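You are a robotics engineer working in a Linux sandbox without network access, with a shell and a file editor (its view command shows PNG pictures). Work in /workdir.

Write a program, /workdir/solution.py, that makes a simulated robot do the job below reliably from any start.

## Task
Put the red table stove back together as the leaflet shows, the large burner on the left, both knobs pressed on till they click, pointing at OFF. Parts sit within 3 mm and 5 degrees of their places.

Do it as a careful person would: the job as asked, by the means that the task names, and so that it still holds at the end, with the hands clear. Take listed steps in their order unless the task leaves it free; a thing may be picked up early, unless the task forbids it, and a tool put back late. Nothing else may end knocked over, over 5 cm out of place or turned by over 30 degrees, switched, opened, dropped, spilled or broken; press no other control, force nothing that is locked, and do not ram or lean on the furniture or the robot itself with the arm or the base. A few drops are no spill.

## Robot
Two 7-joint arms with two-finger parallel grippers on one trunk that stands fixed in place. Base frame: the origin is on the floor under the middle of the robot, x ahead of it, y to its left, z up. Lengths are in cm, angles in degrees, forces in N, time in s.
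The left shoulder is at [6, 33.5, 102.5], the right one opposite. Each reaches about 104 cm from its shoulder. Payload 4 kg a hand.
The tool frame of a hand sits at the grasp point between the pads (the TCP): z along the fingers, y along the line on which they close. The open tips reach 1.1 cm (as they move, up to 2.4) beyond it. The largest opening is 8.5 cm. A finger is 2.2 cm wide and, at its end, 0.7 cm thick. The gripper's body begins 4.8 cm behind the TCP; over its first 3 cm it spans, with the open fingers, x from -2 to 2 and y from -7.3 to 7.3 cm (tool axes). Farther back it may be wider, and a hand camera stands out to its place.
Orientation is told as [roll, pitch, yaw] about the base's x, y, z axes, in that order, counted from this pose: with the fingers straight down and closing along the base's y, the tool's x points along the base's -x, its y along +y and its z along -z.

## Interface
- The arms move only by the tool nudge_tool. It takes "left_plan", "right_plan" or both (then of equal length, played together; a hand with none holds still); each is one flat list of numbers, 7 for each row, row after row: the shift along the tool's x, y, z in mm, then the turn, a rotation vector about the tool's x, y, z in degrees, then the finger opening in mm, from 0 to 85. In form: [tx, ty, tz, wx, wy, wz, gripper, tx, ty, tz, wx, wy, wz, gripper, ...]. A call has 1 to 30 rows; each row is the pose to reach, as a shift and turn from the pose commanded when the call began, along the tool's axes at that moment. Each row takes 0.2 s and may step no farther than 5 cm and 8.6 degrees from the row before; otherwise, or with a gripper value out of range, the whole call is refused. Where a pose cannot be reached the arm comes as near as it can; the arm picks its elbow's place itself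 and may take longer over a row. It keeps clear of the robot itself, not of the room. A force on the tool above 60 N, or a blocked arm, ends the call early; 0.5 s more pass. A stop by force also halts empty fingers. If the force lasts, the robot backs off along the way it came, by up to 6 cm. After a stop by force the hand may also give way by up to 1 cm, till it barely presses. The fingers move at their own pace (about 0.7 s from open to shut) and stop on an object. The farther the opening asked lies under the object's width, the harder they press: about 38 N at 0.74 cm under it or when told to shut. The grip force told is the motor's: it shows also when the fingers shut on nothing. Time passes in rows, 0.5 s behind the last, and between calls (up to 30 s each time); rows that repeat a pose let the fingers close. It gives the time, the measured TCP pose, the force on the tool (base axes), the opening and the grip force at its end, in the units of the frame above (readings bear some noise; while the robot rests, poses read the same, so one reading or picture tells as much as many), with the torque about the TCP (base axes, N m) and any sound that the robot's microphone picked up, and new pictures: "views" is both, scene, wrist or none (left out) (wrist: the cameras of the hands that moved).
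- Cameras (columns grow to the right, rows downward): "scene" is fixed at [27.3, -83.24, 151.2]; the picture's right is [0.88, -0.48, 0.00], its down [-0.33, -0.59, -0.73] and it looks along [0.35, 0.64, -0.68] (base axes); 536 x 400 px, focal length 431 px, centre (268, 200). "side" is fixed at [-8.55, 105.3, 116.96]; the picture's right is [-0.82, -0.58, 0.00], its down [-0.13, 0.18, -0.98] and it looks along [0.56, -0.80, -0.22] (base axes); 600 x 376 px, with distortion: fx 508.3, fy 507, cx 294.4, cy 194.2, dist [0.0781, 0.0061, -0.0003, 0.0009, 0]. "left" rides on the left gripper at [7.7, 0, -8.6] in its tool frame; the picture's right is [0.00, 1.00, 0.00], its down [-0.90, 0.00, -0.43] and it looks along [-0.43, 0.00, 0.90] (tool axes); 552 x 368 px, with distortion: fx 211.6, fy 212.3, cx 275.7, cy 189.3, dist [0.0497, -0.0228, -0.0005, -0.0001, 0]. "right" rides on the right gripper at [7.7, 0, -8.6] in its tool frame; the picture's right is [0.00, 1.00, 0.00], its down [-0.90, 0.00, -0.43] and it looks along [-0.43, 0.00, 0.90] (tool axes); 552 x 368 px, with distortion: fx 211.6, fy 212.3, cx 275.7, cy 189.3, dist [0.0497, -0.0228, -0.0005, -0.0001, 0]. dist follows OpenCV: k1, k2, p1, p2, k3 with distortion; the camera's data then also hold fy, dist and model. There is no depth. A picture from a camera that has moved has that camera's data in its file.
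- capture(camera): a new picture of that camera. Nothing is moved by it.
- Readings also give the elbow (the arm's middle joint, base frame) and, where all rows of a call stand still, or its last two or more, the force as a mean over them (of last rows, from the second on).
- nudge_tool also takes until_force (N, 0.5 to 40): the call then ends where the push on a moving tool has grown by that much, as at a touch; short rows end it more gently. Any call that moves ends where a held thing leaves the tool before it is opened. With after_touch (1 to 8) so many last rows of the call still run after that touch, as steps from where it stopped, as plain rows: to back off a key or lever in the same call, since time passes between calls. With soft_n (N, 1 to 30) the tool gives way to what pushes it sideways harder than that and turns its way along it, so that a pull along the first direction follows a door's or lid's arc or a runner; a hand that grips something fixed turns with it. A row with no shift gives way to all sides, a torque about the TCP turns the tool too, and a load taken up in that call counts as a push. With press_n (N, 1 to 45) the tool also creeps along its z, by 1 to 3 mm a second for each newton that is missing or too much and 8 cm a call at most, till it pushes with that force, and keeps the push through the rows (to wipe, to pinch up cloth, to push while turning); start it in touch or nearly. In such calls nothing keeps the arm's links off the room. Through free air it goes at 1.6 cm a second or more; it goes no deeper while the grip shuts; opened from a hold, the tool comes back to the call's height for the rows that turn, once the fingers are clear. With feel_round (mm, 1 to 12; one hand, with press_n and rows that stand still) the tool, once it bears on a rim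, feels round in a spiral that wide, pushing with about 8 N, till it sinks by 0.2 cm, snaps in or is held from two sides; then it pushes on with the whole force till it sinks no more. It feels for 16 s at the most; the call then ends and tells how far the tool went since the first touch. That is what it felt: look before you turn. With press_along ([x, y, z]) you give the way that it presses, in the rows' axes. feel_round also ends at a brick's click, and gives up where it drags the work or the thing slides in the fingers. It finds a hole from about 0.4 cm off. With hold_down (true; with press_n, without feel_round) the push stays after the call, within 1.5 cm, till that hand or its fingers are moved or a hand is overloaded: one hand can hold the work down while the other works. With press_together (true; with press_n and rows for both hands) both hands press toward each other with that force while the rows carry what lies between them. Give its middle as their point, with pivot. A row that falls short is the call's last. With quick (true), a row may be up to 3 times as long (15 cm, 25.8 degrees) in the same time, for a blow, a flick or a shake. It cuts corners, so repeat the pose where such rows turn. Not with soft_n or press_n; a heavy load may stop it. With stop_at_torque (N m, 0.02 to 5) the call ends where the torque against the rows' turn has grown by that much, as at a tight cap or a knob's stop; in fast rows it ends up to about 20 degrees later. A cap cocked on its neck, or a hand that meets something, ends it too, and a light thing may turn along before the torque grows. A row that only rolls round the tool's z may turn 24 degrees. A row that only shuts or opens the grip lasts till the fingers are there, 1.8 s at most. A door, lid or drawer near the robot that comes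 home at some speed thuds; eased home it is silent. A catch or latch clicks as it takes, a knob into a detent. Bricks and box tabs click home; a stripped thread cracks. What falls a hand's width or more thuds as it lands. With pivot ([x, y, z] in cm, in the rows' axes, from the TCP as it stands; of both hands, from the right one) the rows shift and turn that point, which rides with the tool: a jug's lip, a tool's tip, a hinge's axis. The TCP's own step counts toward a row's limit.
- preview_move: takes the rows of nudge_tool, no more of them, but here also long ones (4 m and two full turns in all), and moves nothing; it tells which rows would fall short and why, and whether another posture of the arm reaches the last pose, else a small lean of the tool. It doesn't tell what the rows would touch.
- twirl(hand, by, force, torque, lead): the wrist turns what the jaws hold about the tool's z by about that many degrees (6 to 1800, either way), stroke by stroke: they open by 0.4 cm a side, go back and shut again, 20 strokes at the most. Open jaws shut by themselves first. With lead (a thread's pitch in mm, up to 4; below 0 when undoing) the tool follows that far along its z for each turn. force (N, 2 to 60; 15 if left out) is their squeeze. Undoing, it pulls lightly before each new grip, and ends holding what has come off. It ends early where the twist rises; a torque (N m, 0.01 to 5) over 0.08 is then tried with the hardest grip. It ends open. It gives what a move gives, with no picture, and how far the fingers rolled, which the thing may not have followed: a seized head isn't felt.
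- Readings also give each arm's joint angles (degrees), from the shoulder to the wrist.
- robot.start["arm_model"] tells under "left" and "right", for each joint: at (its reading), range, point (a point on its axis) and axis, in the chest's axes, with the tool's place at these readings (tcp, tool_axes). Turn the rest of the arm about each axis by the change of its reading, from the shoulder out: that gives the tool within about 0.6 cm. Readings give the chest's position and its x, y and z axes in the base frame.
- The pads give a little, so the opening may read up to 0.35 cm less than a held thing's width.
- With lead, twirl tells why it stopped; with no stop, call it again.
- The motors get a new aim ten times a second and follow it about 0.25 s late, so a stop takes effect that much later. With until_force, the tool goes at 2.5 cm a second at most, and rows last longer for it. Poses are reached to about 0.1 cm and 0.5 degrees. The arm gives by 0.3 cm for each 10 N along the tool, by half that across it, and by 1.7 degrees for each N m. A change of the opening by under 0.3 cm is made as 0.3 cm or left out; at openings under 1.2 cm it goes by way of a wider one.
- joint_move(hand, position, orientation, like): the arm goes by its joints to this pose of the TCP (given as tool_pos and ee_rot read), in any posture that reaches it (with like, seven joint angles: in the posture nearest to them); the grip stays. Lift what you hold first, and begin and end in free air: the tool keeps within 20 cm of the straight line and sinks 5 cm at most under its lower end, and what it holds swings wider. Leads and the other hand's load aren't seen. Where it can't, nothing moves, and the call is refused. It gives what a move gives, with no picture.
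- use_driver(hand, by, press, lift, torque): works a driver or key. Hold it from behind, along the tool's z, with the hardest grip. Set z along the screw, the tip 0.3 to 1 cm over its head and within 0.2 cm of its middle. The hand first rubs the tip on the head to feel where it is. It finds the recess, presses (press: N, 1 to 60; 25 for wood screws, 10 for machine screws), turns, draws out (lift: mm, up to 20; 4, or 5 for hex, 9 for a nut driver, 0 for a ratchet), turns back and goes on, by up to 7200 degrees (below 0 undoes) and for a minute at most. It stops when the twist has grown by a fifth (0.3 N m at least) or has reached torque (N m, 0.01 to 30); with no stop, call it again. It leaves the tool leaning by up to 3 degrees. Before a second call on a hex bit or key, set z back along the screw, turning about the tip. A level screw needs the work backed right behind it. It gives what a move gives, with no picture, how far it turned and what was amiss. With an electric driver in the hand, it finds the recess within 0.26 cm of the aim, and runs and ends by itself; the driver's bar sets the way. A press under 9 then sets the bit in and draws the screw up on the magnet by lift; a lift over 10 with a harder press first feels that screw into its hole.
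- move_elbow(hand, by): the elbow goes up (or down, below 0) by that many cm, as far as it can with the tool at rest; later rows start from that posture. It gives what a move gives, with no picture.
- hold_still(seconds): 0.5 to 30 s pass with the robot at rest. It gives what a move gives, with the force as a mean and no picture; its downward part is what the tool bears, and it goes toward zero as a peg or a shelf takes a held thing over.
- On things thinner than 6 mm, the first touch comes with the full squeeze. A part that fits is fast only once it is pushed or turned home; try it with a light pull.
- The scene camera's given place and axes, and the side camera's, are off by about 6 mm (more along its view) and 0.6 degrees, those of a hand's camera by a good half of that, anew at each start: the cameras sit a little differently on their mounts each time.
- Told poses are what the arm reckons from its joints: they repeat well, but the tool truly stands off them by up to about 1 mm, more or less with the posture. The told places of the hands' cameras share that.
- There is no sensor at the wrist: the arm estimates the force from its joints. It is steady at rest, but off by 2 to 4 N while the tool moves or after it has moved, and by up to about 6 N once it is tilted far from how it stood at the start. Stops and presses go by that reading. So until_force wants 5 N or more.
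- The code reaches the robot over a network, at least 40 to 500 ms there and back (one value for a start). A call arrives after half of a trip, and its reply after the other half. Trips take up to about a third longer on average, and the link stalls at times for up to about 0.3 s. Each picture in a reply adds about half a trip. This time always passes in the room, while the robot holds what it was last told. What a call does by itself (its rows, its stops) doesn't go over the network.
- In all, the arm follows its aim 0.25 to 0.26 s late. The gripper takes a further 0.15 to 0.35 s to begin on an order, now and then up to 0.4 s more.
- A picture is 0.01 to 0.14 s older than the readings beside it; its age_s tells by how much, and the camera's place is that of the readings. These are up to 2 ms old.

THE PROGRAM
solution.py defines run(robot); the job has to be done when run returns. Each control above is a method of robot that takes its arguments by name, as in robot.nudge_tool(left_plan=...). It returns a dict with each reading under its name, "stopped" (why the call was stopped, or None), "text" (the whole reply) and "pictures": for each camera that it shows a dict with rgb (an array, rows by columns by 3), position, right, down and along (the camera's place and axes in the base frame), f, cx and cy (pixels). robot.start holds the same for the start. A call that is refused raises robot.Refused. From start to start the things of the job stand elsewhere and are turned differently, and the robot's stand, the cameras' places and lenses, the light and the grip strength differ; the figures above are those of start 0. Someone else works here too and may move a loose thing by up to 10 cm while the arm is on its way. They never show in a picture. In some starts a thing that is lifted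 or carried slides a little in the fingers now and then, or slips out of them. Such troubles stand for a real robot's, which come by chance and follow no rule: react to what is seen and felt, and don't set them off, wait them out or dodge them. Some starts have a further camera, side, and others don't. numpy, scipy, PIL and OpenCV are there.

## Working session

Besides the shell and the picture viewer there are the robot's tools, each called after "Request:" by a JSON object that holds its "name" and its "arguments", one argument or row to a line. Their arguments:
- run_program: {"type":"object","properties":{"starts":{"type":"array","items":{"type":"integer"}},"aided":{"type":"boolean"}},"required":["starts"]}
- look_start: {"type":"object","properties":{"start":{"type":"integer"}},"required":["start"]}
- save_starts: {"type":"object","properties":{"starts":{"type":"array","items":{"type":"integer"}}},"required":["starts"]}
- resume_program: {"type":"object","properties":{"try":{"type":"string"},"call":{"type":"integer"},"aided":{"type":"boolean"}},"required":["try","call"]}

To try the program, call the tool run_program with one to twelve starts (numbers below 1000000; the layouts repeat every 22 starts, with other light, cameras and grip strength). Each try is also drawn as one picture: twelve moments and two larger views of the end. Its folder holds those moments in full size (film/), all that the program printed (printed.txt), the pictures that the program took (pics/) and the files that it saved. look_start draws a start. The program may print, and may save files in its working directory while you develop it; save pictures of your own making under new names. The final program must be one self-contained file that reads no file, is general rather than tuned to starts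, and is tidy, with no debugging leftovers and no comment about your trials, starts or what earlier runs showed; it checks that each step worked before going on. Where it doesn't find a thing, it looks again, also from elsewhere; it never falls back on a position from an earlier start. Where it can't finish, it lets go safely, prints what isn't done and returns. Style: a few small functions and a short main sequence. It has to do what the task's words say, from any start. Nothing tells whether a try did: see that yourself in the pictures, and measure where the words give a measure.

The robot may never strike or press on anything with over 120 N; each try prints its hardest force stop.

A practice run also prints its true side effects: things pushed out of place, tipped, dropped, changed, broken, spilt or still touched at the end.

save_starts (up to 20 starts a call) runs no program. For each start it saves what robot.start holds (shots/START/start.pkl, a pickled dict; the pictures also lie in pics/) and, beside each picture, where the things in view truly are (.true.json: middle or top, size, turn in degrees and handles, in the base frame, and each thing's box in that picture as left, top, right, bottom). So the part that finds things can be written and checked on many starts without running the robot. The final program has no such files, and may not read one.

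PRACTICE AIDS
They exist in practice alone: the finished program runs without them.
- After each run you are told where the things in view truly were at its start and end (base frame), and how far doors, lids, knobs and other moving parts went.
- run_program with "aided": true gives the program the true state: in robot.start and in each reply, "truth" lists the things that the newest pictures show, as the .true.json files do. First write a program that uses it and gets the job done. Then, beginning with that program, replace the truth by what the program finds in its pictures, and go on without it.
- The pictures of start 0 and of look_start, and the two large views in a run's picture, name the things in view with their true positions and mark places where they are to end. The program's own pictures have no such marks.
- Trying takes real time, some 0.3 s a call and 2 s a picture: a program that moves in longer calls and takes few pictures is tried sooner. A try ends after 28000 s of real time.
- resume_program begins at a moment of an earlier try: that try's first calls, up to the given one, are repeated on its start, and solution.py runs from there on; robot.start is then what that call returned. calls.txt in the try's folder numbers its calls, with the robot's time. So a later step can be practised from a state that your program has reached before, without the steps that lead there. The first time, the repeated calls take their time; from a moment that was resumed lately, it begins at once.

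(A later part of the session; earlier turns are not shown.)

```bash
cd /workdir && sed -n 420,900p core.py
```

```text
        facing = (sight * poses[..., :3, 2]).sum(-1) > 0.2 * norm(sight, axis=-1)
        return (self.seen[self.index(points)] > 0) & facing[..., None]

    def colour_match(self, face, poses):
        index = self.index(apply(poses, face[:, :3]))
        seen = self.seen[index]
        return (self.colours[(*index, face[:, 3].astype(int))] * seen).sum(-1) / (seen.sum(-1) + 1)

    def edge_offsets(self, points, normals, reach):
        """How many pixels across each point the clearest edge within reach lies, and whether there is one."""
        steps = np.arange(-reach - 1, reach + 1.01, 0.25)
        lines = np.float32(self.pixel(points)[:, None] + steps[:, None] * normals[:, None])
        colours = cv2.remap(self.rgb, lines[..., 0], lines[..., 1], cv2.INTER_CUBIC)
        contrast = norm(colours[:, 6:] - colours[:, :-6], axis=-1)
        peaks = contrast[:, 1:-1] * (contrast[:, 1:-1] >= np.maximum(contrast[:, 2:], contrast[:, :-2]))
        best = np.argmax(peaks / (1 + (steps[4:-4] / reach) ** 2), axis=1)
        return steps[best + 4], peaks[np.arange(len(points)), best] > 6


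def colours_at(views, points):
    """The share of each colour at these points, over all views."""
    weights = [view.seen[view.index(points)] * view.trust(points) for view in views]
    total = sum(view.colours[view.index(points)] * weight[:, None] for view, weight in zip(views, weights))
    return total / (sum(weights)[:, None] + 1e-3)


def likeness(views, shape, poses):
    """How well the shape, in each of these poses, agrees with the pictures: 0 to 1."""
    if len(poses) > 5000:
        return np.concatenate([likeness(views, shape, half) for half in np.array_split(poses, 2)])
    total, weights = np.zeros(len(poses)), np.zeros(len(poses))
    trusts = np.array([view.trust(poses[:, :3, 3]) for view in views])
    for view, trust in zip(views, trusts / trusts.max(axis=0)):
        near = trust > 0.1
        points, normals = view.outline(shape.rims, poses[near])
        seen = view.shows(points, poses[near])
        agreement = (view.edges[view.index(points)] * (normals[..., 0] - 1j * normals[..., 1]) ** 2).real
        edge = (agreement * seen).sum(-1) / (seen.sum(-1) + 1)
        weight = ramp(seen.mean(-1), 0.2, 1) * trust[near]
        total[near] += weight * edge * (0.35 + 0.65 * view.colour_match(shape.face, poses[near]))
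        weights[near] += weight
    return total / (weights + 0.03)


def best_yaw(views, shape, pose, span=180):
    """The pose turned about its axis, by span at most, till the shape's marks agree with the pictures."""
    if shape.marks is None:
        return pose
    turns = np.array(sorted(np.arange(-span, span + 1), key=abs))
    trials = pose @ motion(turns[:, None] * np.r_[0, 0, 0, UP])
    return trials[np.argmax(sum(view.colour_match(shape.marks, trials) for view in views))]


def fit(views, shape, pose, change, spread, pivot):
    """Pulls a pose onto the pictures' edges by a change in the pivot's frame, starting from the given change.
    Gives the pose, the share of its outline that agrees with the pictures, and the change."""
    edges = np.r_[shape.rims, shape.spokes]
    for reach in (5, 4, 3, 3, 2, 2, 2, 2):
        trial, slopes, offsets, visible = pivot @ motion(change) @ inv(pivot) @ pose, [], [], 0
        for view in views:
            points, normals = view.outline(edges, trial)
            offset, clear = view.edge_offsets(points, normals, reach)
            seen = view.shows(points, trial)
            by_shift = np.stack([((view.pixel(points + 0.01 * axis) - view.pixel(points)) * normals).sum(-1) / 0.01
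                                 for axis in pivot[:3, :3].T], -1)
            by_turn = np.radians(np.cross(apply(inv(pivot), points) - change[:3], by_shift))
            slopes.append(np.c_[by_shift, by_turn][seen & clear] * spread)
            offsets.append(offset[seen & clear])
            visible += seen.sum()
        slopes, offsets = np.concatenate(slopes), np.concatenate(offsets)
        weighted = slopes.T * 0.3 / (1 + (2.5 * offsets / reach) ** 2)
        strayed = change / (spread + 1e-9)
        pull = 1 / (1 + strayed ** 2 / 4)
        change = change + spread * np.linalg.solve(weighted @ slopes + np.diag(pull), weighted @ offsets - pull * strayed)
    return trial, np.sum(np.abs(offsets) < 1.3) / max(visible, 0.3 * len(edges)), change


def fittest(score, draws, step):
    """The six best changes that can be bred from these, in finer and finer random steps."""
    random = np.random.default_rng(0)
    best = draws[np.argsort(-score(draws))[:max(6, len(draws) // 100)]]
    for scale in (1, 0.5, 0.25):
        broods = best[:, None] + scale * step * random.normal(size=(len(best), 25, 6))
        broods[:, 0] = best
        best = broods[np.arange(len(best)), score(broods.reshape(-1, 6)).reshape(-1, 25).argmax(axis=1)]
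    return best[np.argsort(-score(best))[:6]]


def locate(views, shape, guess, spread, pivot=None, span=20, colour=0.45):
    """The pose of the shape near the guess, or None where it is not to be seen. Spread tells how far it is
    expected to stray along and about the axes of the pivot, which is the guess itself unless given."""
    def changed(changes):
        return pivot @ motion(changes) @ inv(pivot) @ guess

    def unlikeliness(changes):
        return np.log1p((changes / (spread + 1e-9)) ** 2 / 4).sum(-1)

    pivot, spread = guess if pivot is None else pivot, np.array(spread, float)
    draws = spread * np.random.default_rng(0).normal(size=(2500, 6))
    starts = fittest(lambda changes: likeness(views, shape, changed(changes)) - 0.016 * unlikeliness(changes),
                     draws, 0.3 * spread)
    finds = []
    for start in [np.zeros(6), *starts]:
        turned = guess @ inv(changed(start)) @ best_yaw(views, shape, changed(start), span)
        pose, share, change = fit(views, shape, turned, start, spread, pivot)
        if share > 0.66 and all(max(view.colour_match(patches, pose) for view in views) >= colour
                                for patches in (shape.face, shape.marks) if patches is not None):
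            finds.append((share - 0.04 * unlikeliness(change), pose))
    return max(finds, key=lambda find: find[0])[1] if finds else None


def evidence(views, shape, pose):
    """How many of the shape's edge points the pictures bear out closely, less a share of them all."""
    total = 0
    for view in views:
        points, normals = view.outline(np.r_[shape.rims, shape.spokes], pose)
        offsets, clear = view.edge_offsets(points, normals, 2)
        total += np.sum((clear * np.exp(-(offsets / 0.8) ** 2) - 0.3) * view.shows(points, pose))
    return total


def lying(spread):
    """The spread of a thing that lies flat on a known surface."""
    return spread, spread, 0, 0, 0, 8


def locate_label(view, guess, depths=(1.2, 0.8, 0.6, 0.6)):
    """The middle of the white word OFF near the guessed pose, or None."""
    for depth in depths:
        points = apply(guess, grid(depth, 1.5, 0.03))
        pixels = np.float32(view.pixel(points))[None]
        green = cv2.remap(view.rgb[..., 1], pixels[..., 0], pixels[..., 1], cv2.INTER_LINEAR)[0]
        ground, peak = np.percentile(green, (20, 99))
        if peak - ground < 25:
            return None
        ink = np.maximum(green - ground - 0.3 * (peak - ground), 0)
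        middle = ink @ points / ink.sum()
        guess = make_pose(middle, guess[:3, :3])
    spread = np.sqrt(ink @ ((points - middle) ** 2).sum(-1) / ink.sum())
    return middle if spread < 0.68 and view.seen[view.index(points)].all() else None


# ---------------------------------------------------------------- an arm

class Arm:
    def __init__(self, robot, side):
        self.robot, self.side, self.reading = robot, side, robot.start
        self.sign = 1 if side == "left" else -1
        self.shoulder = np.array([6, 33.5 * self.sign, 102.5])
        self.opening, self.load = WIDE_OPEN, None
        self.mount, self.balance = np.zeros(6), np.ones(3)

    @property
    def pose(self):
        turn = Rotation.from_euler("xyz", self.reading[f"{self.side}_ee_rot"], degrees=True).as_matrix()
        return make_pose(self.reading[f"{self.side}_tool_pos"], turn * [-1, 1, -1])

    @property
    def stance(self):
        return stance_of(self.pose)

    @property
    def width(self):
        return self.reading[f"{self.side}_gripper_width"]

    def bearing(self, point):
        return np.degrees(np.arctan2(point[1] - self.shoulder[1], point[0] - self.shoulder[0]))

    def strain(self, stances):
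        """By how much these stances would overstretch the arm, or bend its wrist too much or the wrong way."""
        heading, tilt, roll = stances[..., 3], np.radians(stances[..., 4:5]), np.radians(stances[..., 5:])
        fingers = np.sin(tilt) * toward(heading) + np.cos(tilt) * (np.sin(roll) * toward(heading + 90) - np.cos(roll) * UP)
        wrist = stances[..., :3] - HAND * fingers - self.shoulder
        reach, out = norm(wrist, axis=-1), norm(wrist[..., :2], axis=-1)
        cosine = (FOREARM ** 2 + reach ** 2 - UPPER_ARM ** 2) / (2 * FOREARM * reach)
        forearm = np.arctan2(out, -wrist[..., 2]) - np.arccos(np.clip(cosine, -1, 1))
        bend = np.degrees(forearm - np.arctan2((fingers * wrist)[..., :2].sum(-1) / out, -fingers[..., 2]))
        return np.max([0 * out, reach - 71, 33 - out, (8 - bend) / 3, (bend - 100) / 3], axis=0)

    def raise_elbow(self):
        """Brings the elbow back up where it has drifted to one side."""
        elbow = self.reading[f"{self.side}_elbow"] - self.shoulder
        wrist = apply(self.pose, -HAND * UP) - self.shoulder
        if abs(np.cross(wrist, elbow)[2]) > 11 * norm(wrist[:2]):
            self.reading = self.robot.move_elbow(hand=self.side, by=20)

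    def swing(self, pose, posture):
        """Goes by the joints to that pose, in the posture nearest to these joint angles."""
        angles = Rotation.from_matrix(pose[:3, :3] * [-1, 1, -1]).as_euler("xyz", degrees=True)
        self.reading = self.robot.joint_move(hand=self.side, position=pose[:3, 3].tolist(),
                                             orientation=angles.tolist(), like=posture)
        self.check_load()

    def unfold(self):
        """Brings the arm, elbow up, over its half of the table with the camera facing down."""
        self.swing(hand_pose(np.array([62, 36 * self.sign, 106, 0, CAMERA_PITCH, 0])), [-15, 18, -20, 90, 8, 48, 0])

    def check_load(self):
        if self.load and ("left the tool" in (self.reading["stopped"] or "") or self.width < 0.15):
            self.unload()
            raise Setback("it slipped out of the fingers")

    def take(self, part, grip):
        """Notes that the part, where it is, is now in the hand."""
        self.load = Load(part, grip, inv(self.pose) @ part.pose, inv(self.pose) @ part.pose)

    def unload(self):
        """Notes that the held part has left the hand here."""
        self.load.part.pose, self.load = self.pose @ self.load.pose, None

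    def command(self, stances, **options):
        """One call with a row for each stance. Tells whether a touch ended it."""
        steps = [inv(self.pose) @ hand_pose(stance) for stance in stances]
        rows = [np.r_[10 * step[:3, 3], Rotation.from_matrix(step[:3, :3]).as_rotvec(degrees=True), 10 * self.opening]
                for step in steps]
        self.reading = self.robot.nudge_tool(**{f"{self.side}_plan": np.concatenate(rows).tolist()}, **options)
        self.check_load()
        stopped = self.reading["stopped"]
        if stopped and not options:
            raise Setback(stopped)
        if "out of reach" in self.reading["text"]:
            raise Setback("the hand does not get there")
        return bool(stopped)

    def follow(self, stances, pace=4.0, **options):
        """Goes through the stances at pace cm a row, easing in and out."""
        path = np.array([self.stance, *stances])
        steps = np.diff(path, axis=0)
        rows = np.maximum(norm(steps[:, :3], axis=1) / pace, norm(steps[:, 3:], axis=1) / min(7, 2.5 * pace))
        marks = np.r_[0, np.cumsum(rows + 1e-6)]
        calls = int(np.ceil(marks[-1] / 26))
        count = np.arange(int(np.ceil(marks[-1] / calls)) + 2)
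        speeds = np.r_[np.minimum(np.minimum(count, count[::-1]) + 1, 3), 0]
        for call in range(calls):
            along = (call + np.cumsum(speeds) / speeds.sum()) * marks[-1] / calls
            if self.command(np.transpose([np.interp(along, marks, column) for column in path.T]), **options):
                return True
        return False

    def settle(self, stance):
        """Goes to a nearby stance, and takes out what error is left."""
        for _ in range(3):
            error = stance - self.stance
            if norm(error[:2]) > 0.06 or abs(error[2]) > 0.15 or norm(error[3:]) > 0.8:
                self.follow([stance], pace=1)

    def set_fingers(self, opening):
        self.opening = opening
        self.command([self.stance] * 3)

    def grip(self, grip):
        self.set_fingers(0)
        if abs(self.width - grip.width) > (0.3 if grip.width < 1 else 0.5):
            raise Setback("the fingers did not get it")

    def press_down(self, force, rows, **options):
        """Pushes straight down with that force. Tells whether a snap was heard."""
        self.command([self.stance] * rows, press_n=force, press_along=(-self.pose[2, :3]).tolist(), **options)
        return any(sound in self.reading["text"] for sound in ("snap", "click"))

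    def view(self):
        picture = self.robot.capture(camera=self.side)["pictures"][self.side]
        return View(picture, self.mount, self.balance,
                    [apply(self.pose, outline) for outline in hand_outlines(self.width)])

    def redrawn(self, view):
        return View(view.picture, self.mount, self.balance, view.hidden)


# ---------------------------------------------------------------- the table and the way over it

class Cell:
    """The two arms and what is known to stand on the table."""

    def __init__(self, robot, steps):
        self.arms, self.steps = [Arm(robot, "left"), Arm(robot, "right")], steps
        self.stove, self.leaflet = None, None
        self.loose, self.placed, self.aims = [], {}, {}
        self.surveys = 0

    def steps_left(self):
        return [step for step in self.steps if step not in self.placed]

    def goal(self, step):
        """The pose that the step's part is to have."""
        return self.aims.get(step, self.stove @ upright(step.spot + step.kind.level * UP, step.yaw))

    def on_stove(self, points, pad=0.0):
        return (np.abs(apply(inv(self.stove), points)[..., :2]) < STOVE_HALF + pad).all(-1)

    def ground(self, points, pad=0.0):
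        return self.stove[2, 3] - STOVE_HEIGHT * ~self.on_stove(points, pad)

    def parts(self):
        """The parts that are not in a hand."""
        held = [arm.load.part for arm in self.arms if arm.load]
        return [part for part in [*self.loose, *self.placed.values()] if part not in held]

    def surface(self, points, pad, but=None, axis=None):
        """The height of the highest thing within pad of each point, but for that part and what stands on that axis."""
        height = self.ground(points, pad)
        columns = [(apply(self.stove, spot + SEAT_HEIGHT * UP), 2.2) for spot in BURNERS.values()]
        columns += [(apply(self.stove, spot + SPINDLE_HEIGHT * UP), 0.6) for spot in SPINDLES.values()]
        columns += [(np.r_[part.middle[:2], part.top], part.kind.radius + 2 * part.in_doubt)
                    for part in self.parts() if part is not but]
        for top, radius in columns:
            if axis is None or norm(top[:2] - axis[:2]) > 1:
                height = np.maximum(height, top[2] * (norm(points[..., :2] - top[:2], axis=-1) < radius + pad))
        if self.leaflet:
            front, right, left = self.leaflet
            x, y, _ = np.moveaxis(apply(inv(self.stove), points), -1, 0)
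            face = self.stove[2, 3] - STOVE_HEIGHT + np.minimum(1.6 * (x - front + pad), 28)
            height = np.maximum(height, face * (right - pad < y) * (y < left + pad))
        return height

    def park_stance(self, arm):
        middle = self.stove[1, 3]
        return np.array([56, np.clip(48 * arm.sign, middle - 46, middle + 46), 104, 10 * arm.sign, 20, 0])

    def other(self, arm):
        return self.arms[arm is self.arms[0]]

    def park(self, arm):
        if norm((arm.stance - self.park_stance(arm))[:3]) > 3:
            self.travel(arm, self.park_stance(arm))
            if arm.reading[f"{arm.side}_joint angles"][5] < 0:
                arm.unfold()

    def over_things(self, path, hull, pad, margin):
        """The least height at each stance of the path that keeps the hull clear."""
        points = np.array([apply(hand_pose(stance), hull) for stance in path])
        heights = path[:, 2] + (self.surface(points, pad) + margin - points[..., 2]).max(axis=1)
        padded = np.pad(heights, 1, mode="edge")
        return np.max([padded[:-2], heights, padded[2:]], axis=0)

    def travel(self, arm, stance):
        """Moves an empty hand, well over everything on the way."""
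        path = np.linspace(arm.stance, stance, 40)
        least = self.over_things(path, hand_hull(max(arm.opening, arm.width)), 3, 2.5)
        path[:, 2] = np.maximum(path[:, 2], np.minimum(np.maximum.accumulate(least),
                                                       np.maximum.accumulate(least[::-1])[::-1]))
        arm.follow([*path, stance])
        arm.raise_elbow()

    def route(self, arm, end):
        """A way for the held part that passes over as few other things as it can."""
        start = arm.stance
        feet = [(hand_pose(stance) @ arm.load.pose)[:3, 3] for stance in (start, end)]
        best = None
        for via in [np.mean(feet, axis=0), *apply(self.stove, grid(12, 42, 3) + [-6, 0, 0])]:
            corners = np.array([feet[0], via, feet[1]])
            marks = np.r_[0, np.cumsum(norm(np.diff(corners[:, :2], axis=0), axis=1) + 1e-3)]
            track = np.transpose([np.interp(np.linspace(0, marks[-1], 50), marks, c) for c in corners.T])
            path = np.linspace(start, end, 50)
            swing = (path[:, 3] - start[3])[:, None]
            lever = start[:3] - feet[0]
            path[:, :2] = (track + lever * np.cos(np.radians(swing))
                           + np.cross(UP, lever) * np.sin(np.radians(swing)))[:, :2]
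            fall = self.surface(track, arm.load.part.kind.radius + 1.5) - self.ground(track)
            cost = marks[-1] * np.mean(1 + fall + 5 * arm.strain(path))
            if best is None or cost < best[0]:
                best = cost, path
        return best[1]

    def carry(self, arm, stance):
        """Takes the held part, low and slowly, to just over that stance."""
        disc = grid(1, 1, 1 / 3)
        kind = arm.load.part.kind
        underside = apply(arm.load.pose, np.r_[kind.radius * disc[norm(disc, axis=1) < 1.06], kind.hull()])
        path = self.route(arm, stance)
        path[:, 2] = self.over_things(path, np.r_[underside, hand_hull(arm.width)], 2, 1.1)
        arm.follow(path, pace=1.8)

    def look(self, arm, point, distance, heading, tilt):
        """A view of the point from that far above, with the hand tilted about as asked."""
        def stance_at(tilt):
            slant = np.radians(max(0, tilt - 28))
            eye = point + distance * (np.cos(slant) * UP - np.sin(slant) * toward(heading))
            return np.r_[apply(hand_pose(np.r_[eye, heading, tilt, 0]), -CAMERA), heading, tilt, 0]

        stance = min((stance_at(other) for other in (tilt, *range(4, 66, 2))),
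                     key=lambda stance: abs(stance[4] - tilt) + 100 * arm.strain(raised(stance, 1)))
        stance[2] = max(stance[2], self.over_things(stance[None], hand_hull(WIDE_OPEN), 1, 1.5)[0])
        self.park(self.other(arm))
        arm.opening = WIDE_OPEN
        self.travel(arm, stance)
        return arm.view()


# ---------------------------------------------------------------- finding the stove and the parts

def balance_colours(arm, view):
    """Scales the camera's colours so that the table's wood looks the same to both."""
    points = np.r_[view.eye[:2] + [6, 0], USUAL_TABLE_HEIGHT] + grid(14, 16, 0.5)
    index = view.index(points)
    colours = view.rgb[index][view.seen[index] > 0]
    wooden = (colours[:, 1] > 0.65 * colours[:, 0]) & (colours[:, 2] < 0.9 * colours[:, 1])
    if wooden.mean() > 0.2:
        arm.balance = arm.balance * WOOD / np.median(colours[wooden], axis=0)


def red_slab(views):
    """The pose of the largest red top in the views, or None."""
    centre, half, step = np.array([75, 0, USUAL_TABLE_HEIGHT + STOVE_HEIGHT]), 60, 0.5
    red = colours_at(views, centre + grid(half, half, step))[:, RED].reshape(int(2 * half / step) + 1, -1)
    mask = cv2.morphologyEx(np.uint8(red > 0.4), cv2.MORPH_OPEN, np.ones((5, 5), np.uint8))
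    outlines = cv2.findContours(mask, cv2.RETR_EXTERNAL, cv2.CHAIN_APPROX_SIMPLE)[0]
    outline = max(outlines, key=cv2.contourArea, default=None)
    if outline is None or cv2.contourArea(outline) * step ** 2 < 400:
        return None
    middle, _, angle = cv2.minAreaRect(outline)
    return upright(centre + np.r_[np.array(middle) * step - half, 0], wrap(angle, 90))


def find_stove(cell, views):
    """Finds the stove roughly by its colour, then by its two burner seats."""
    for arm in cell.arms * 2:
        cell.stove = red_slab(views)
        if cell.stove is None:
            arm.follow([np.array([60, 14 * arm.sign, 106, -15 * arm.sign, 30, 0])])
            views.append(arm.view())
            arm.unfold()
            continue
        middle = apply(cell.stove, np.mean(list(BURNERS.values()), axis=0))
        views.append(cell.look(arm, middle, 28, 0, 25))
        seats = [locate(views[-1:], SEATS[size], cell.stove @ upright(spot), lying(2)) for size, spot in BURNERS.items()]
        if all(seat is not None for seat in seats):
            left, right = (seat[:3, 3] for seat in seats)
            if abs(norm(left - right) - norm(BURNERS["large"] - BURNERS["small"])) < 1.5:
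                yaw = np.degrees(np.arctan2(right[0] - left[0], left[1] - right[1]))
                cell.stove = upright((left + right) / 2, yaw) @ upright([-BURNERS["large"][0], 0, 0])
                return
    raise GiveUp("the stove was not found")


def sightings(view, stove):
    """The seats and OFF labels in a view: their places in the stove's frame and where they seem to be."""
    for size, spot in BURNERS.items():
        seat = locate([view], SEATS[size], stove @ upright(spot), lying(0.9))
        if seat is not None and view.seen[view.index(apply(seat, SEATS[size].face[:, :3]))].all():
            yield spot + SEAT_HEIGHT * UP, seat[:3, 3] + SEAT_HEIGHT * UP
    for spot in SPINDLES.values():
        label = locate_label(view, stove @ upright(spot + LABEL_FROM_SPINDLE))
        if label is not None:
            yield spot + LABEL_FROM_SPINDLE, label


def calibrate(cell, arm):
    """Works out how the hand's camera sits on its mount, and where the stove is, from views of the stove."""
    def direction(point, eye, axes):
        ray = axes @ (point - eye)
        return 220 * ray[:2] / ray[2]

    def misfit(x):
        stove = cell.stove @ upright(x[6:9], x[9])
        errors = [direction(apply(stove, spot), *remounted(*told, x[:6])) - seen for spot, told, seen in marks]
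        return np.r_[np.ravel(errors), x[:6], 15 * (stove[2, 3] - STOVE_HEIGHT - USUAL_TABLE_HEIGHT)]

    marks = []
    looks = ((-1, -3, 20, 0, 35), (-1, 0, 25, -50, 25), (-4, 5, 15, 10, 36), (-2, 3, 18, 55, 20), (-4, 0, 16, 10, 12))
    for shift in (0, 3):
        for x, y, distance, swing, tilt in looks:
            point = apply(cell.stove, np.array([x - shift, y * arm.sign, 0]))
            view = cell.look(arm, point, distance + shift, arm.bearing(point) + swing * arm.sign, tilt)
            marks += [(spot, view.told, direction(place, view.eye, view.axes))
                      for spot, place in sightings(view, cell.stove)]
        result = least_squares(misfit, np.zeros(10), loss="cauchy", f_scale=0.7)
        if np.sum(norm(result.fun[:-7].reshape(-1, 2), axis=1) < 1.5) >= 11:
            arm.mount, cell.stove = result.x[:6], cell.stove @ upright(result.x[6:9], result.x[9])
            return
    raise GiveUp(f"the {arm.side} hand's camera could not be calibrated")


def spot_parts(cell, views, kinds):
    """The loose parts that the views show, at most one for each of the kinds."""
    step, half = 0.3, (30, WORK_HALF_WIDTH + 2)
    feet = apply(cell.stove, grid(*half, step) + [3, 0, 0])
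    feet[:, 2] = cell.ground(feet)
    covered = np.float32(colours_at(views, feet + UP)[:, :RED].sum(-1) > 0.35).reshape(-1, int(2 * half[0] / step) + 1)
    taken = [apply(cell.stove, spot) for spot in (*BURNERS.values(), *SPINDLES.values())]
    free = np.all([norm(feet[:, :2] - place[:2], axis=1) > 1.5 for place in taken], axis=0)
```

```bash
cd /workdir && sed -n 900,1416p core.py
```

```text
    free = np.all([norm(feet[:, :2] - place[:2], axis=1) > 1.5 for place in taken], axis=0)
    candidates = []
    for kind in dict.fromkeys(kinds):
        stencil = np.zeros((41, 41), np.float32)
        stencil[tuple(np.int32(np.round(kind.shape.face[:, 1::-1] / step) + 20).T)] = 1
        places = feet[free & (cv2.filter2D(covered, -1, stencil / stencil.sum()).ravel() > 0.4)]
        scores = likeness(views, kind.shape, upright(places))
        for _ in range(5 if len(places) else 0):
            around = places[scores.argmax()] + grid(step, step, step / 3)
            fine = likeness(views, kind.shape, upright(around))
            candidates.append((fine.max(), kind, around[fine.argmax()]))
            scores[norm(places - around[fine.argmax()], axis=1) < 3] = 0
    parts, kinds = [], list(kinds)
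    for score, kind, foot in sorted(candidates, key=lambda candidate: -candidate[0]):
        if score > 0.2 and kind in kinds and all(norm(foot - part.pose[:3, 3]) > 0.7 * max(kind.radius, part.kind.radius) + 1
                                                 for part in parts):
            kinds.remove(kind)
            parts.append(Part(kind, best_yaw(views, kind.shape, upright(foot))))
    return parts


def spot_leaflet(cell, views):
    """The front, right and left edge of the leaflet's foot behind the stove, in the stove's frame."""
    points = grid(7, 31, 0.5) + [STOVE_HALF[0] + 9, 0, -STOVE_HEIGHT]
    places = apply(cell.stove, points)
    paper = colours_at(views, places)[:, PALE] > 0.6
    for part in cell.loose:
        paper &= norm(places - part.pose[:3, 3], axis=1) > part.kind.radius + 2
    if paper.sum() < 100:
        return None
    front = np.percentile(points[paper, 0], 1)
    foot = points[paper & (points[:, 0] < front + 4), 1]
    return front, foot.min(), foot.max()


def merged(known, spotted, kinds):
    """The spotted parts, in doubt where they have moved, and the known ones that were not spotted, in doubt too."""
    parts, rest = [], sorted(known, key=lambda part: not part.in_doubt)
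    for part in spotted:
        same = [old for old in rest if old.kind.name == part.kind.name and norm(old.middle - part.middle) < 1]
        parts.append(same[0] if same else Part(part.kind, part.pose, in_doubt=bool(known)))
        rest = [old for old in rest if old is not parts[-1]]
    for old in rest:
        if sum(part.kind.name == old.kind.name for part in parts) < sum(kind.name == old.kind.name for kind in kinds):
            parts.append(Part(old.kind, old.pose, in_doubt=True))
    return parts


def survey(cell):
    """Looks over the whole table, each time from other places, for the parts that are still to be put on."""
    views, shift = [], (0, 5, -4)[cell.surveys % 3]
    cell.surveys += 1
    for arm in cell.arms:
        for x, y, height, heading, tilt in ((-17, -6, 30, -25, 18), (-17, 16, 32, -10, 15),
                                            (3, 38, 37, 0, 28), (-11, 42, 36, 0, 15)):
            point = apply(cell.stove, np.array([x + shift / 2, (y - shift) * arm.sign, -STOVE_HEIGHT]))
            views.append(cell.look(arm, point, height, heading * arm.sign, tilt))
    kinds = [step.kind for step in cell.steps_left()]
    cell.loose = merged(cell.loose, spot_parts(cell, views, kinds), kinds)
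    cell.leaflet = cell.leaflet or spot_leaflet(cell, views)


# ---------------------------------------------------------------- choosing a grasp

@dataclass
class Plan:
    cost: float
    arm: Arm
    grip: Grip
    tilt: float
    pick_heading: float
    place_heading: float
    goal: np.ndarray


IMPOSSIBLE = 500


def awkwardness(cell, arm, part, pose, stances, opening):
    """A cost for holding the part near that pose in each stance: reach, twist and nearness to other things."""
    points = np.array([apply(hand_pose(stance), hand_hull(opening)) for stance in stances])
    twist, roll = np.abs(wrap(stances[:, 3] - arm.bearing(pose[:3, 3]))), np.abs(stances[:, 5])
    crowded = (stances[:, 1] - cell.park_stance(cell.other(arm))[1]) * arm.sign < 22
    astray = (np.abs(apply(inv(cell.stove), points)[..., 1]) > WORK_HALF_WIDTH).any(axis=1)
    strain = np.maximum(arm.strain(stances), arm.strain(raised(stances, 7)))
    sunk = (cell.ground(points) - points[..., 2]).max(axis=1)
    cost = (0.1 * twist + 0.5 * np.maximum(roll - 20, 0) + 60 * astray + 100 * np.maximum(sunk - 0.15, 0)
            + IMPOSSIBLE * ((twist > 125) | (roll > 55) | crowded | (strain > 0)))
    for pad, penalty in ((0.2, 150), (0.6, 25), (1.3, 8)):
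        tops = cell.surface(points, pad, but=part, axis=pose[:3, 3])
        depth = ((tops > apply(pose, part.kind.hull())[:, 2].min() + 0.4) * (tops + pad - points[..., 2])).max(axis=1)
        cost += penalty * (depth > 0) * (1 + depth / 3)
    return cost


def choose_plan(cell, part, grips, goals, tilts=range(10, 56, 5)):
    """The easiest way to take the part to one of the goals."""
    def costs_at(pose):
        headings = wrap(yaw_of(pose) + np.arange(0, 360, grip.step))
        stances = np.array([grip.stance(pose, heading, tilt) for heading in headings])
        return headings, awkwardness(cell, arm, part, pose, stances, grip.opening)

    plans = []
    for arm, grip, tilt in product(cell.arms, grips, tilts):
        picks, pick_costs = costs_at(part.pose)
        for goal in goals:
            places, place_costs = costs_at(goal)
            swing = places - picks[:, None]
            costs = (pick_costs[:, None] + place_costs + 0.02 * np.abs(swing)
                     + 0.3 * np.abs(wrap(yaw_of(part.pose) + swing - yaw_of(goal), part.kind.period)))
            pick, place = np.unravel_index(costs.argmin(), costs.shape)
            plans.append(Plan(costs.min() + 0.5 * abs(tilt - 15), arm, grip, tilt, picks[pick], places[place], goal))
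    return min(plans, key=lambda plan: plan.cost)


def handy_spots(cell, part, near):
    """A few free places for the part on the table, close to the robot and to that point."""
    places = grid(12, 45, 3) + [TABLE_FRONT + 19.5, 0, -STOVE_HEIGHT]
    feet = apply(cell.stove, places[places[:, 0] > TABLE_FRONT + part.kind.radius])
    free = feet[cell.surface(feet, part.kind.radius + 2.5, but=part) <= feet[:, 2] + 0.1]
    return sorted(free, key=lambda foot: norm((foot - near)[:2]) + 1.5 * foot[0])[:3]


# ---------------------------------------------------------------- handling a part

def look_closely(cell, plan, pose, heading, height, aside=0):
    point = pose[:3, 3] + height * UP + aside * toward(heading + 90)
    return cell.look(plan.arm, point, 15.5, heading, plan.tilt)


def aim_at(cell, plan, step):
    """Measures the step's goal from where the hand will put the part."""
    for aside in (0, 3, -3):
        if step.landmark is None:
            view = look_closely(cell, plan, plan.goal, plan.place_heading, 0, aside)
            label = locate_label(view, cell.stove @ upright(step.spot + LABEL_FROM_SPINDLE), (0.65, 0.6, 0.6))
            axis = None if label is None else label - cell.stove[:3, :3] @ LABEL_FROM_SPINDLE
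        else:
            guess = cell.stove @ upright(step.spot + step.landmark_level * UP)
            view = look_closely(cell, plan, guess, plan.place_heading, step.landmark.face[0, 2], aside)
            found = locate([view], step.landmark, guess, lying(0.3))
            axis = None if found is None else found[:3, 3]
        if axis is not None:
            cell.aims[step] = make_pose(np.r_[axis[:2], plan.goal[2, 3]], plan.goal[:3, :3])
            return
    raise Setback("its place is not as it should be")


def measure_load(arm):
    """Measures anew how the held part sits in the fingers. Gives how far it has shifted."""
    load, view = arm.load, arm.view()
    pinch = upright(apply(arm.pose, np.array([0.4, 0, fingertip(arm.width) - 0.4])), arm.stance[3])
    for play in np.outer((1, 3), load.grip.play):
        pose = locate([view], load.part.kind.shape, arm.pose @ load.gripped, play, pinch, span=0, colour=0)
        if pose is not None:
            before, load.pose = load.pose, inv(arm.pose) @ pose
            return norm((load.pose - before)[:3, 3])
    return 0


def clear_of(stance, distance):
    """The stance drawn back, up and along the roll of the fingers."""
    return stance + np.r_[-distance * hand_pose(stance * [1, 1, 1, 1, 0, 1])[:3, 2], 0, 0, 0]


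def measure_part(cell, plan, part):
    """Measures a lying part from where the hand will grip it. Gives the heading to grip it by."""
    view = look_closely(cell, plan, part.pose, plan.pick_heading, part.kind.height)
    pose = locate([view], part.kind.shape, part.pose, lying(0.5), span=180 if part.kind is KNOB else 20)
    turn = 180 if pose is None else wrap(yaw_of(pose) - yaw_of(part.pose))
    if abs(turn) > 25:
        raise Setback("it is not where it was")
    part.pose = pose
    return plan.pick_heading + turn


def pick_up(cell, plan, part):
    """Grips and lifts the part."""
    arm, grip = plan.arm, plan.grip
    heading = measure_part(cell, plan, part) if lean_of(part.pose) < STEEP else plan.pick_heading
    grasp = grip.stance(part.pose, heading, plan.tilt)
    cell.park(cell.other(arm))
    arm.opening = grip.opening
    cell.travel(arm, clear_of(grasp, 2.5))
    arm.settle(clear_of(grasp, 2.5))
    arm.follow([grasp], pace=0.5, until_force=10)
    if arm.stance[2] > grasp[2] + 0.3:
        raise Setback("the fingers met something")
    arm.grip(grip)
    arm.take(part, grip)
    arm.follow([raised(arm.stance, 1.2)], pace=0.5)
    measure_load(arm)


def let_go(arm):
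    grip = arm.load.grip
    arm.unload()
    arm.set_fingers(grip.opening - 0.2 * (grip.width > 1))
    arm.follow([clear_of(arm.stance, 2.5)], pace=1)


def set_down(cell, arm, pose):
    """Puts the held part down on the table in that pose."""
    part, stance = arm.load.part, stance_of(pose @ inv(arm.load.pose))
    cell.carry(arm, stance)
    arm.follow([raised(stance, -0.1 - lean_of(pose) / 50)], pace=0.3, until_force=7)
    let_go(arm)
    part.pose = pose


def put_aside(cell, arm):
    """Sets the held part down on a free spot, as upright as the arm can hold it there."""
    load, level, options = arm.load, stance_of(inv(arm.load.pose)), []
    solid = np.r_[apply(load.pose, load.part.kind.hull()), hand_hull(arm.width)]
    for spot, lean in product(handy_spots(cell, load.part, arm.stance[:3]), range(0, 91, 10)):
        stances = []
        for heading in range(-120, 121, 20):
            angles = np.r_[heading, level[4] - np.sign(level[4]) * lean, level[5]]
            hand = hand_pose(np.r_[0 * UP, angles])
            stances.append(np.r_[spot - np.r_[(hand @ load.pose)[:2, 3], apply(hand, solid)[:, 2].min()], angles])
        costs = lean + awkwardness(cell, arm, load.part, upright(spot), np.array(stances), load.grip.opening)
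        options += zip(costs, stances)
    if not options:
        raise Setback("there is no room to put it down")
    set_down(cell, arm, hand_pose(min(options, key=lambda option: option[0])[1]) @ load.pose)


def sideways(arm, camera_angle, origin):
    """A frame whose z points to the arm's side and whose x is turned that far from upward to forward."""
    x, z = toward(90 - camera_angle)[[0, 2, 1]], toward(90 * arm.sign)
    return make_pose(origin, np.c_[x, np.cross(z, x), z])


def exchange(giver, taker):
    """The hands meet, fingers crossed, and the part changes hands."""
    part, outward = giver.load.part, toward(90 * taker.sign)
    grip = part.kind.other_side.grips[0]
    offer = sideways(giver, 125, MEETING) @ hand_pose(stance_for(giver.load, np.eye(4), 0))
    grasp = sideways(taker, 35, MEETING - (part.kind.height + 0.3) * outward) @ hand_pose(grip.stance(np.eye(4), 0, 10))
    taker.set_fingers(grip.opening)
    taker.swing(upright(12 * outward) @ grasp, [3, 60, 1, 97, -100, 97, 125])
    giver.swing(upright(-12 * outward) @ offer, [8, 55, 1, 110, -110, 90, 45])
    giver.settle(stance_of(offer))
    taker.settle(stance_of(upright(3.5 * outward) @ grasp))
    if taker.follow([stance_of(grasp)], pace=0.5, until_force=12):
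        raise Setback("the hands did not meet as they should")
    taker.grip(grip)
    giver.unload()
    part.turn_over()
    taker.take(part, grip)


def hand_over(cell, giver):
    """Passes a part that is held upside down to the other hand, which takes it by its top."""
    taker = cell.other(giver)
    cell.carry(giver, cell.park_stance(giver))
    cell.park(giver)
    try:
        exchange(giver, taker)
    finally:
        for arm in sorted(cell.arms, key=lambda arm: arm.load is not None):
            if not arm.load:
                arm.set_fingers(WIDE_OPEN)
            if arm.stance[1] * arm.sign < 8:
                arm.follow([arm.stance + np.r_[12 * toward(90 * arm.sign), 0, 0, 0]], pace=2)
            arm.unfold()
    measure_load(taker)
    return taker


def stance_for(load, goal, heading):
    """The stance near that heading which holds the part upright at the goal."""
    turn = wrap(heading - stance_of(goal @ inv(load.pose))[3])
    return stance_of(goal @ upright(0 * UP, turn - wrap(turn, load.part.kind.period)) @ inv(load.pose))


def sits(pose, goal, slack=0.3):
    """Whether a part in that pose is in its place."""
    error = inv(goal) @ pose
    return norm(error[:2, 3]) < slack and abs(error[2, 3]) < 0.3 and lean_of(error) < 5


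def line_up(arm, goal, heading):
    """Holds the part level, just over its place. Gives the stance in which it will be home."""
    gap = arm.load.part.kind.depth + 0.35
    measure_load(arm)
    for _ in range(3):
        arm.settle(raised(stance_for(arm.load, goal, heading), gap))
        if measure_load(arm) < 0.1:
            break
    arm.settle(raised(stance_for(arm.load, goal, heading), gap))
    return stance_for(arm.load, goal, heading)


def insert(cell, plan, step):
    """Lowers the held part into its place, and presses it on if it has to snap."""
    arm, goal = plan.arm, cell.goal(step)
    cell.carry(arm, stance_for(arm.load, goal, plan.place_heading))
    clear = arm.stance[2]
    for _ in range(3):
        stance = line_up(arm, goal, plan.place_heading)
        arm.follow([raised(stance, -0.1)], pace=0.25, until_force=7)
        if arm.stance[2] - stance[2] > 0.45 * step.kind.depth:
            arm.press_down(10, 5, feel_round=4)
        measure_load(arm)
        if sits(arm.pose @ arm.load.pose, goal) and (not step.snaps or any(arm.press_down(f, 15) for f in (32, 42))):
            return
        arm.follow([np.r_[arm.stance[:2], clear, arm.stance[3:]]], pace=0.5)
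    raise Setback("it did not go in")


def free_hands(cell):
    """Puts down whatever a hand still holds, opens the fingers and lifts them off."""
    for arm in cell.arms:
        with suppress(Setback):
            if arm.load:
                put_aside(cell, arm)
        with suppress(Setback):
            if arm.load:
                arm.follow([raised(arm.stance, -10)], pace=0.5, until_force=7)
                arm.unload()
        if arm.opening < WIDE_OPEN:
            with suppress(Setback):
                arm.set_fingers(min(arm.width + 1.2, WIDE_OPEN))
            with suppress(Setback):
                arm.follow([raised(arm.stance, 7)], pace=2)


# ---------------------------------------------------------------- the job

def look_around(cell, point, distance, sides):
    """Views of a point by the nearer hand, one from each of these sides."""
    arm = min(cell.arms, key=lambda arm: norm(arm.shoulder - point))
    return [cell.look(arm, point + 0.3 * distance * toward(side), distance, arm.bearing(point), 20) for side in sides]


def is_home(cell, step):
    """Whether the step's part is seen sitting in its place."""
    goal = cell.goal(step)
    for sides in ((-90, 90), (-140, 140)):
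        views = look_around(cell, goal[:3, 3] + step.kind.height * UP, 15.5, np.array(sides, float))
        pose = locate(views, step.kind.shape, goal, (0.15, 0.15, 0.02, 0.3, 0.3, 5))
        if pose is not None and sits(pose, goal, 0.4) and abs(wrap(yaw_of(pose) - yaw_of(goal), step.kind.period)) < 4.5:
            return True
    return False


def resting_places(cell, part, solid, leans, scatter, yaws=0):
    """Shifts and turns, drawn at random, that lay these points of a part at rest round where it was."""
    random, count = np.random.default_rng(0), len(leans)
    turns = (Rotation.from_rotvec(leans[:, None] * toward(random.uniform(0, 360, count)), degrees=True)
             * Rotation.from_rotvec(random.uniform(0, yaws, (count, 1)) * UP, degrees=True))
    feet = part.middle + scatter * random.normal(size=(count, 3)) - turns.apply(part.kind.height / 2 * UP)
    points = apply(make_pose(feet, turns.as_matrix()), solid)
    low, high = ((floor - points[..., 2]).max(axis=1) for floor in (cell.ground(points, -1), cell.surface(points, 0, part)))
    feet[:, 2] += low + (high - low) * random.uniform(-0.3, 1, count).clip(0)
    return np.c_[feet, turns.as_rotvec(degrees=True)]


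def ways_to_lie(cell, views, kind, places):
    """The poses in which the views may show a part of that kind, each with its evidence."""
    starts = fittest(lambda changes: likeness(views, kind.shape, motion(changes)), places, np.r_[0.3, 0.3, 0.3, 5, 5, 0])
    for index, start in enumerate(starts):
        if any(norm(start[:3] - other[:3]) < 0.5 for other in starts[:index]):
            continue
        pose = locate(views, kind.shape, motion(start), (0.3, 0.3, 0.3, 4, 4, 8), span=180)
        if pose is None:
            continue
        ground = cell.ground(pose[:3, 3])
        if abs(pose[2, 3] - ground) < 0.8 and lean_of(pose) < 15:
            flat = locate(views, kind.shape, upright(np.r_[pose[:2, 3], ground], yaw_of(pose)), lying(0.2))
            if flat is not None:
                yield 1.25 * evidence(views, kind.shape, flat), Part(kind, flat)
        if pose[2, 3] > ground + 0.1:
            yield evidence(views, kind.shape, pose), Part(kind, upright(-0.08 * UP) @ pose)


def toppled_knob(cell, views, part):
    """A knob on its side shows no marks: it is fitted into the dark patch that it makes in each view."""
    def darkness(changes):
        return np.mean([view.colour_match(KNOB_BODY, motion(changes)) for view in views], axis=0)

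    places = resting_places(cell, part, KNOB_BODY[:, :3], np.linspace(88, 132, 40000), 4, yaws=360)
    best = fittest(darkness, places, np.r_[0.2, 0.2, 0.04, 6, 6, 6])[:1]
    return [Part(KNOB, motion(best[0]))] if darkness(best)[0] > 0.88 else []


def sightings_of(cell, views, part):
    """How the views show a part that was last known near here, the likeliest way first."""
    places = np.r_[resting_places(cell, part, part.kind.hull(), np.zeros(12000), 4),
                   resting_places(cell, part, part.kind.hull(), np.linspace(2, 80, 36000), 1.8)]
    finds = [find for kind in (part.kind, part.kind.other_side) if kind for find in ways_to_lie(cell, views, kind, places)]
    ways = [way for weight, way in sorted(finds, key=lambda find: -find[0]) if weight > 11 * len(views)]
    return ways + (toppled_knob(cell, views, part) if part.kind is KNOB else [])


def search(cell, part, turn):
    """Looks for a part round where it was, from the side that is away from the stove."""
    x, y, _ = apply(inv(cell.stove), part.middle)
    outward = yaw_of(cell.stove) + (90 * np.sign(y) if abs(y) - STOVE_HALF[1] > -x - STOVE_HALF[0] else 180)
    point = np.r_[part.middle[:2], cell.ground(part.middle) + part.kind.height]
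    views = look_around(cell, point, 17 + part.kind.radius, outward + turn + np.array([-70, 0, 70]))
    twins = [other for other in cell.parts() if other.kind.name == part.kind.name and other is not part]
    for way in sightings_of(cell, views, part):
        if all(norm(way.middle - twin.middle) > 1.5 for twin in twins):
            part.kind, part.pose, part.in_doubt = way.kind, way.pose, False
            return


def find(cell, step, turn):
    """The loose part for this step. One that is in doubt is looked for where it was, then everywhere."""
    def choice():
        return max((part for part in cell.loose if part.kind.name == step.kind.name), default=None,
                   key=lambda part: (part.in_doubt, part.pose[1, 3] * step.spot[1]))

    for everywhere in (False, True):
        if everywhere:
            survey(cell)
        part = choice()
        if part and part.in_doubt:
            search(cell, part, turn + 40 * everywhere)
        if part and not part.in_doubt:
            return part
    raise Setback("it was not found")


def set_right(cell, part):
    """Puts a part that has fallen over upright on the table."""
    if part.kind.upside_down and lean_of(part.pose) > 45:
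        part.turn_over()
    tilts = range(10, 46, 5) if part.kind.upside_down else range(-65, 150, 10)
    plan = choose_plan(cell, part, part.kind.turning_grips or part.kind.grips, [part.pose], tilts)
    pick_up(cell, plan, part)
    put_aside(cell, hand_over(cell, plan.arm) if part.kind.upside_down else plan.arm)
    part.in_doubt = True


def bring_nearer(cell, part, plan):
    """Moves a part that is hard to take to its goal to a handier spot. Gives the plan from there on."""
    spots = [upright(spot, yaw_of(plan.goal)) for spot in handy_spots(cell, part, (part.middle + plan.goal[:3, 3]) / 2)]
    detour = spots and plan.cost > IMPOSSIBLE / 5 and choose_plan(cell, part, part.kind.turning_grips or part.kind.grips, spots)
    if not detour or detour.cost > plan.cost - 60:
        return plan
    pick_up(cell, detour, part)
    set_down(cell, detour.arm, upright(detour.goal[:3, 3], yaw_of(part.pose) + detour.place_heading - detour.pick_heading))
    return choose_plan(cell, part, part.kind.grips, [plan.goal])


def put_on(cell, step, part):
    """One try at putting the part in its place."""
    if not step.snaps and sits(part.pose, cell.goal(step)) and is_home(cell, step):
        return
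    plan = bring_nearer(cell, part, choose_plan(cell, part, step.kind.grips, [cell.goal(step)]))
    if norm((part.pose - plan.goal)[:2, 3]) > 2 * part.kind.radius + 2:
        aim_at(cell, plan, step)
    pick_up(cell, plan, part)
    insert(cell, plan, step)
    let_go(plan.arm)
    if not is_home(cell, step):
        raise Setback("it does not sit right")


def install(cell, step):
    """Does one step, looking again after each setback."""
    for count in range(ATTEMPTS):
        part = None
        try:
            part = find(cell, step, turn=40 * (count % 3 - 1))
            if part.kind.upside_down or lean_of(part.pose) > STEEP:
                print(f"{step.name}: it has fallen over; setting it right")
                set_right(cell, part)
                continue
            put_on(cell, step, part)
            cell.loose.remove(part)
            cell.placed[step] = Part(step.kind, cell.goal(step))
            return
        except Setback as setback:
            print(f"{step.name}: {setback}; looking again")
            free_hands(cell)
            if part:
                part.in_doubt = True
    raise GiveUp(f"the {step.name} could not be put on")


def get_ready(cell):
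    """Unfolds the arms, finds the stove and calibrates the hand cameras on it."""
    views = []
    for arm in cell.arms:
        arm.unfold()
    for arm in cell.arms:
        view = arm.view()
        balance_colours(arm, view)
        views.append(arm.redrawn(view))
    find_stove(cell, views)
    for arm in cell.arms:
        calibrate(cell, arm)


def stand_back(cell):
    free_hands(cell)
    for arm in cell.arms:
        with suppress(Setback):
            if cell.stove is not None:
                cell.park(arm)


def run(robot):
    cell = Cell(robot, leaflet_steps())
    try:
        get_ready(cell)
        for step in cell.steps:
            install(cell, step)
    except (GiveUp, Setback, robot.Refused) as reason:
        print(f"Stopping: {reason}")
    stand_back(cell)
    left = [step.name for step in cell.steps_left()]
    print("Not done: " + ", ".join(left) if left else "The stove is together.")
```

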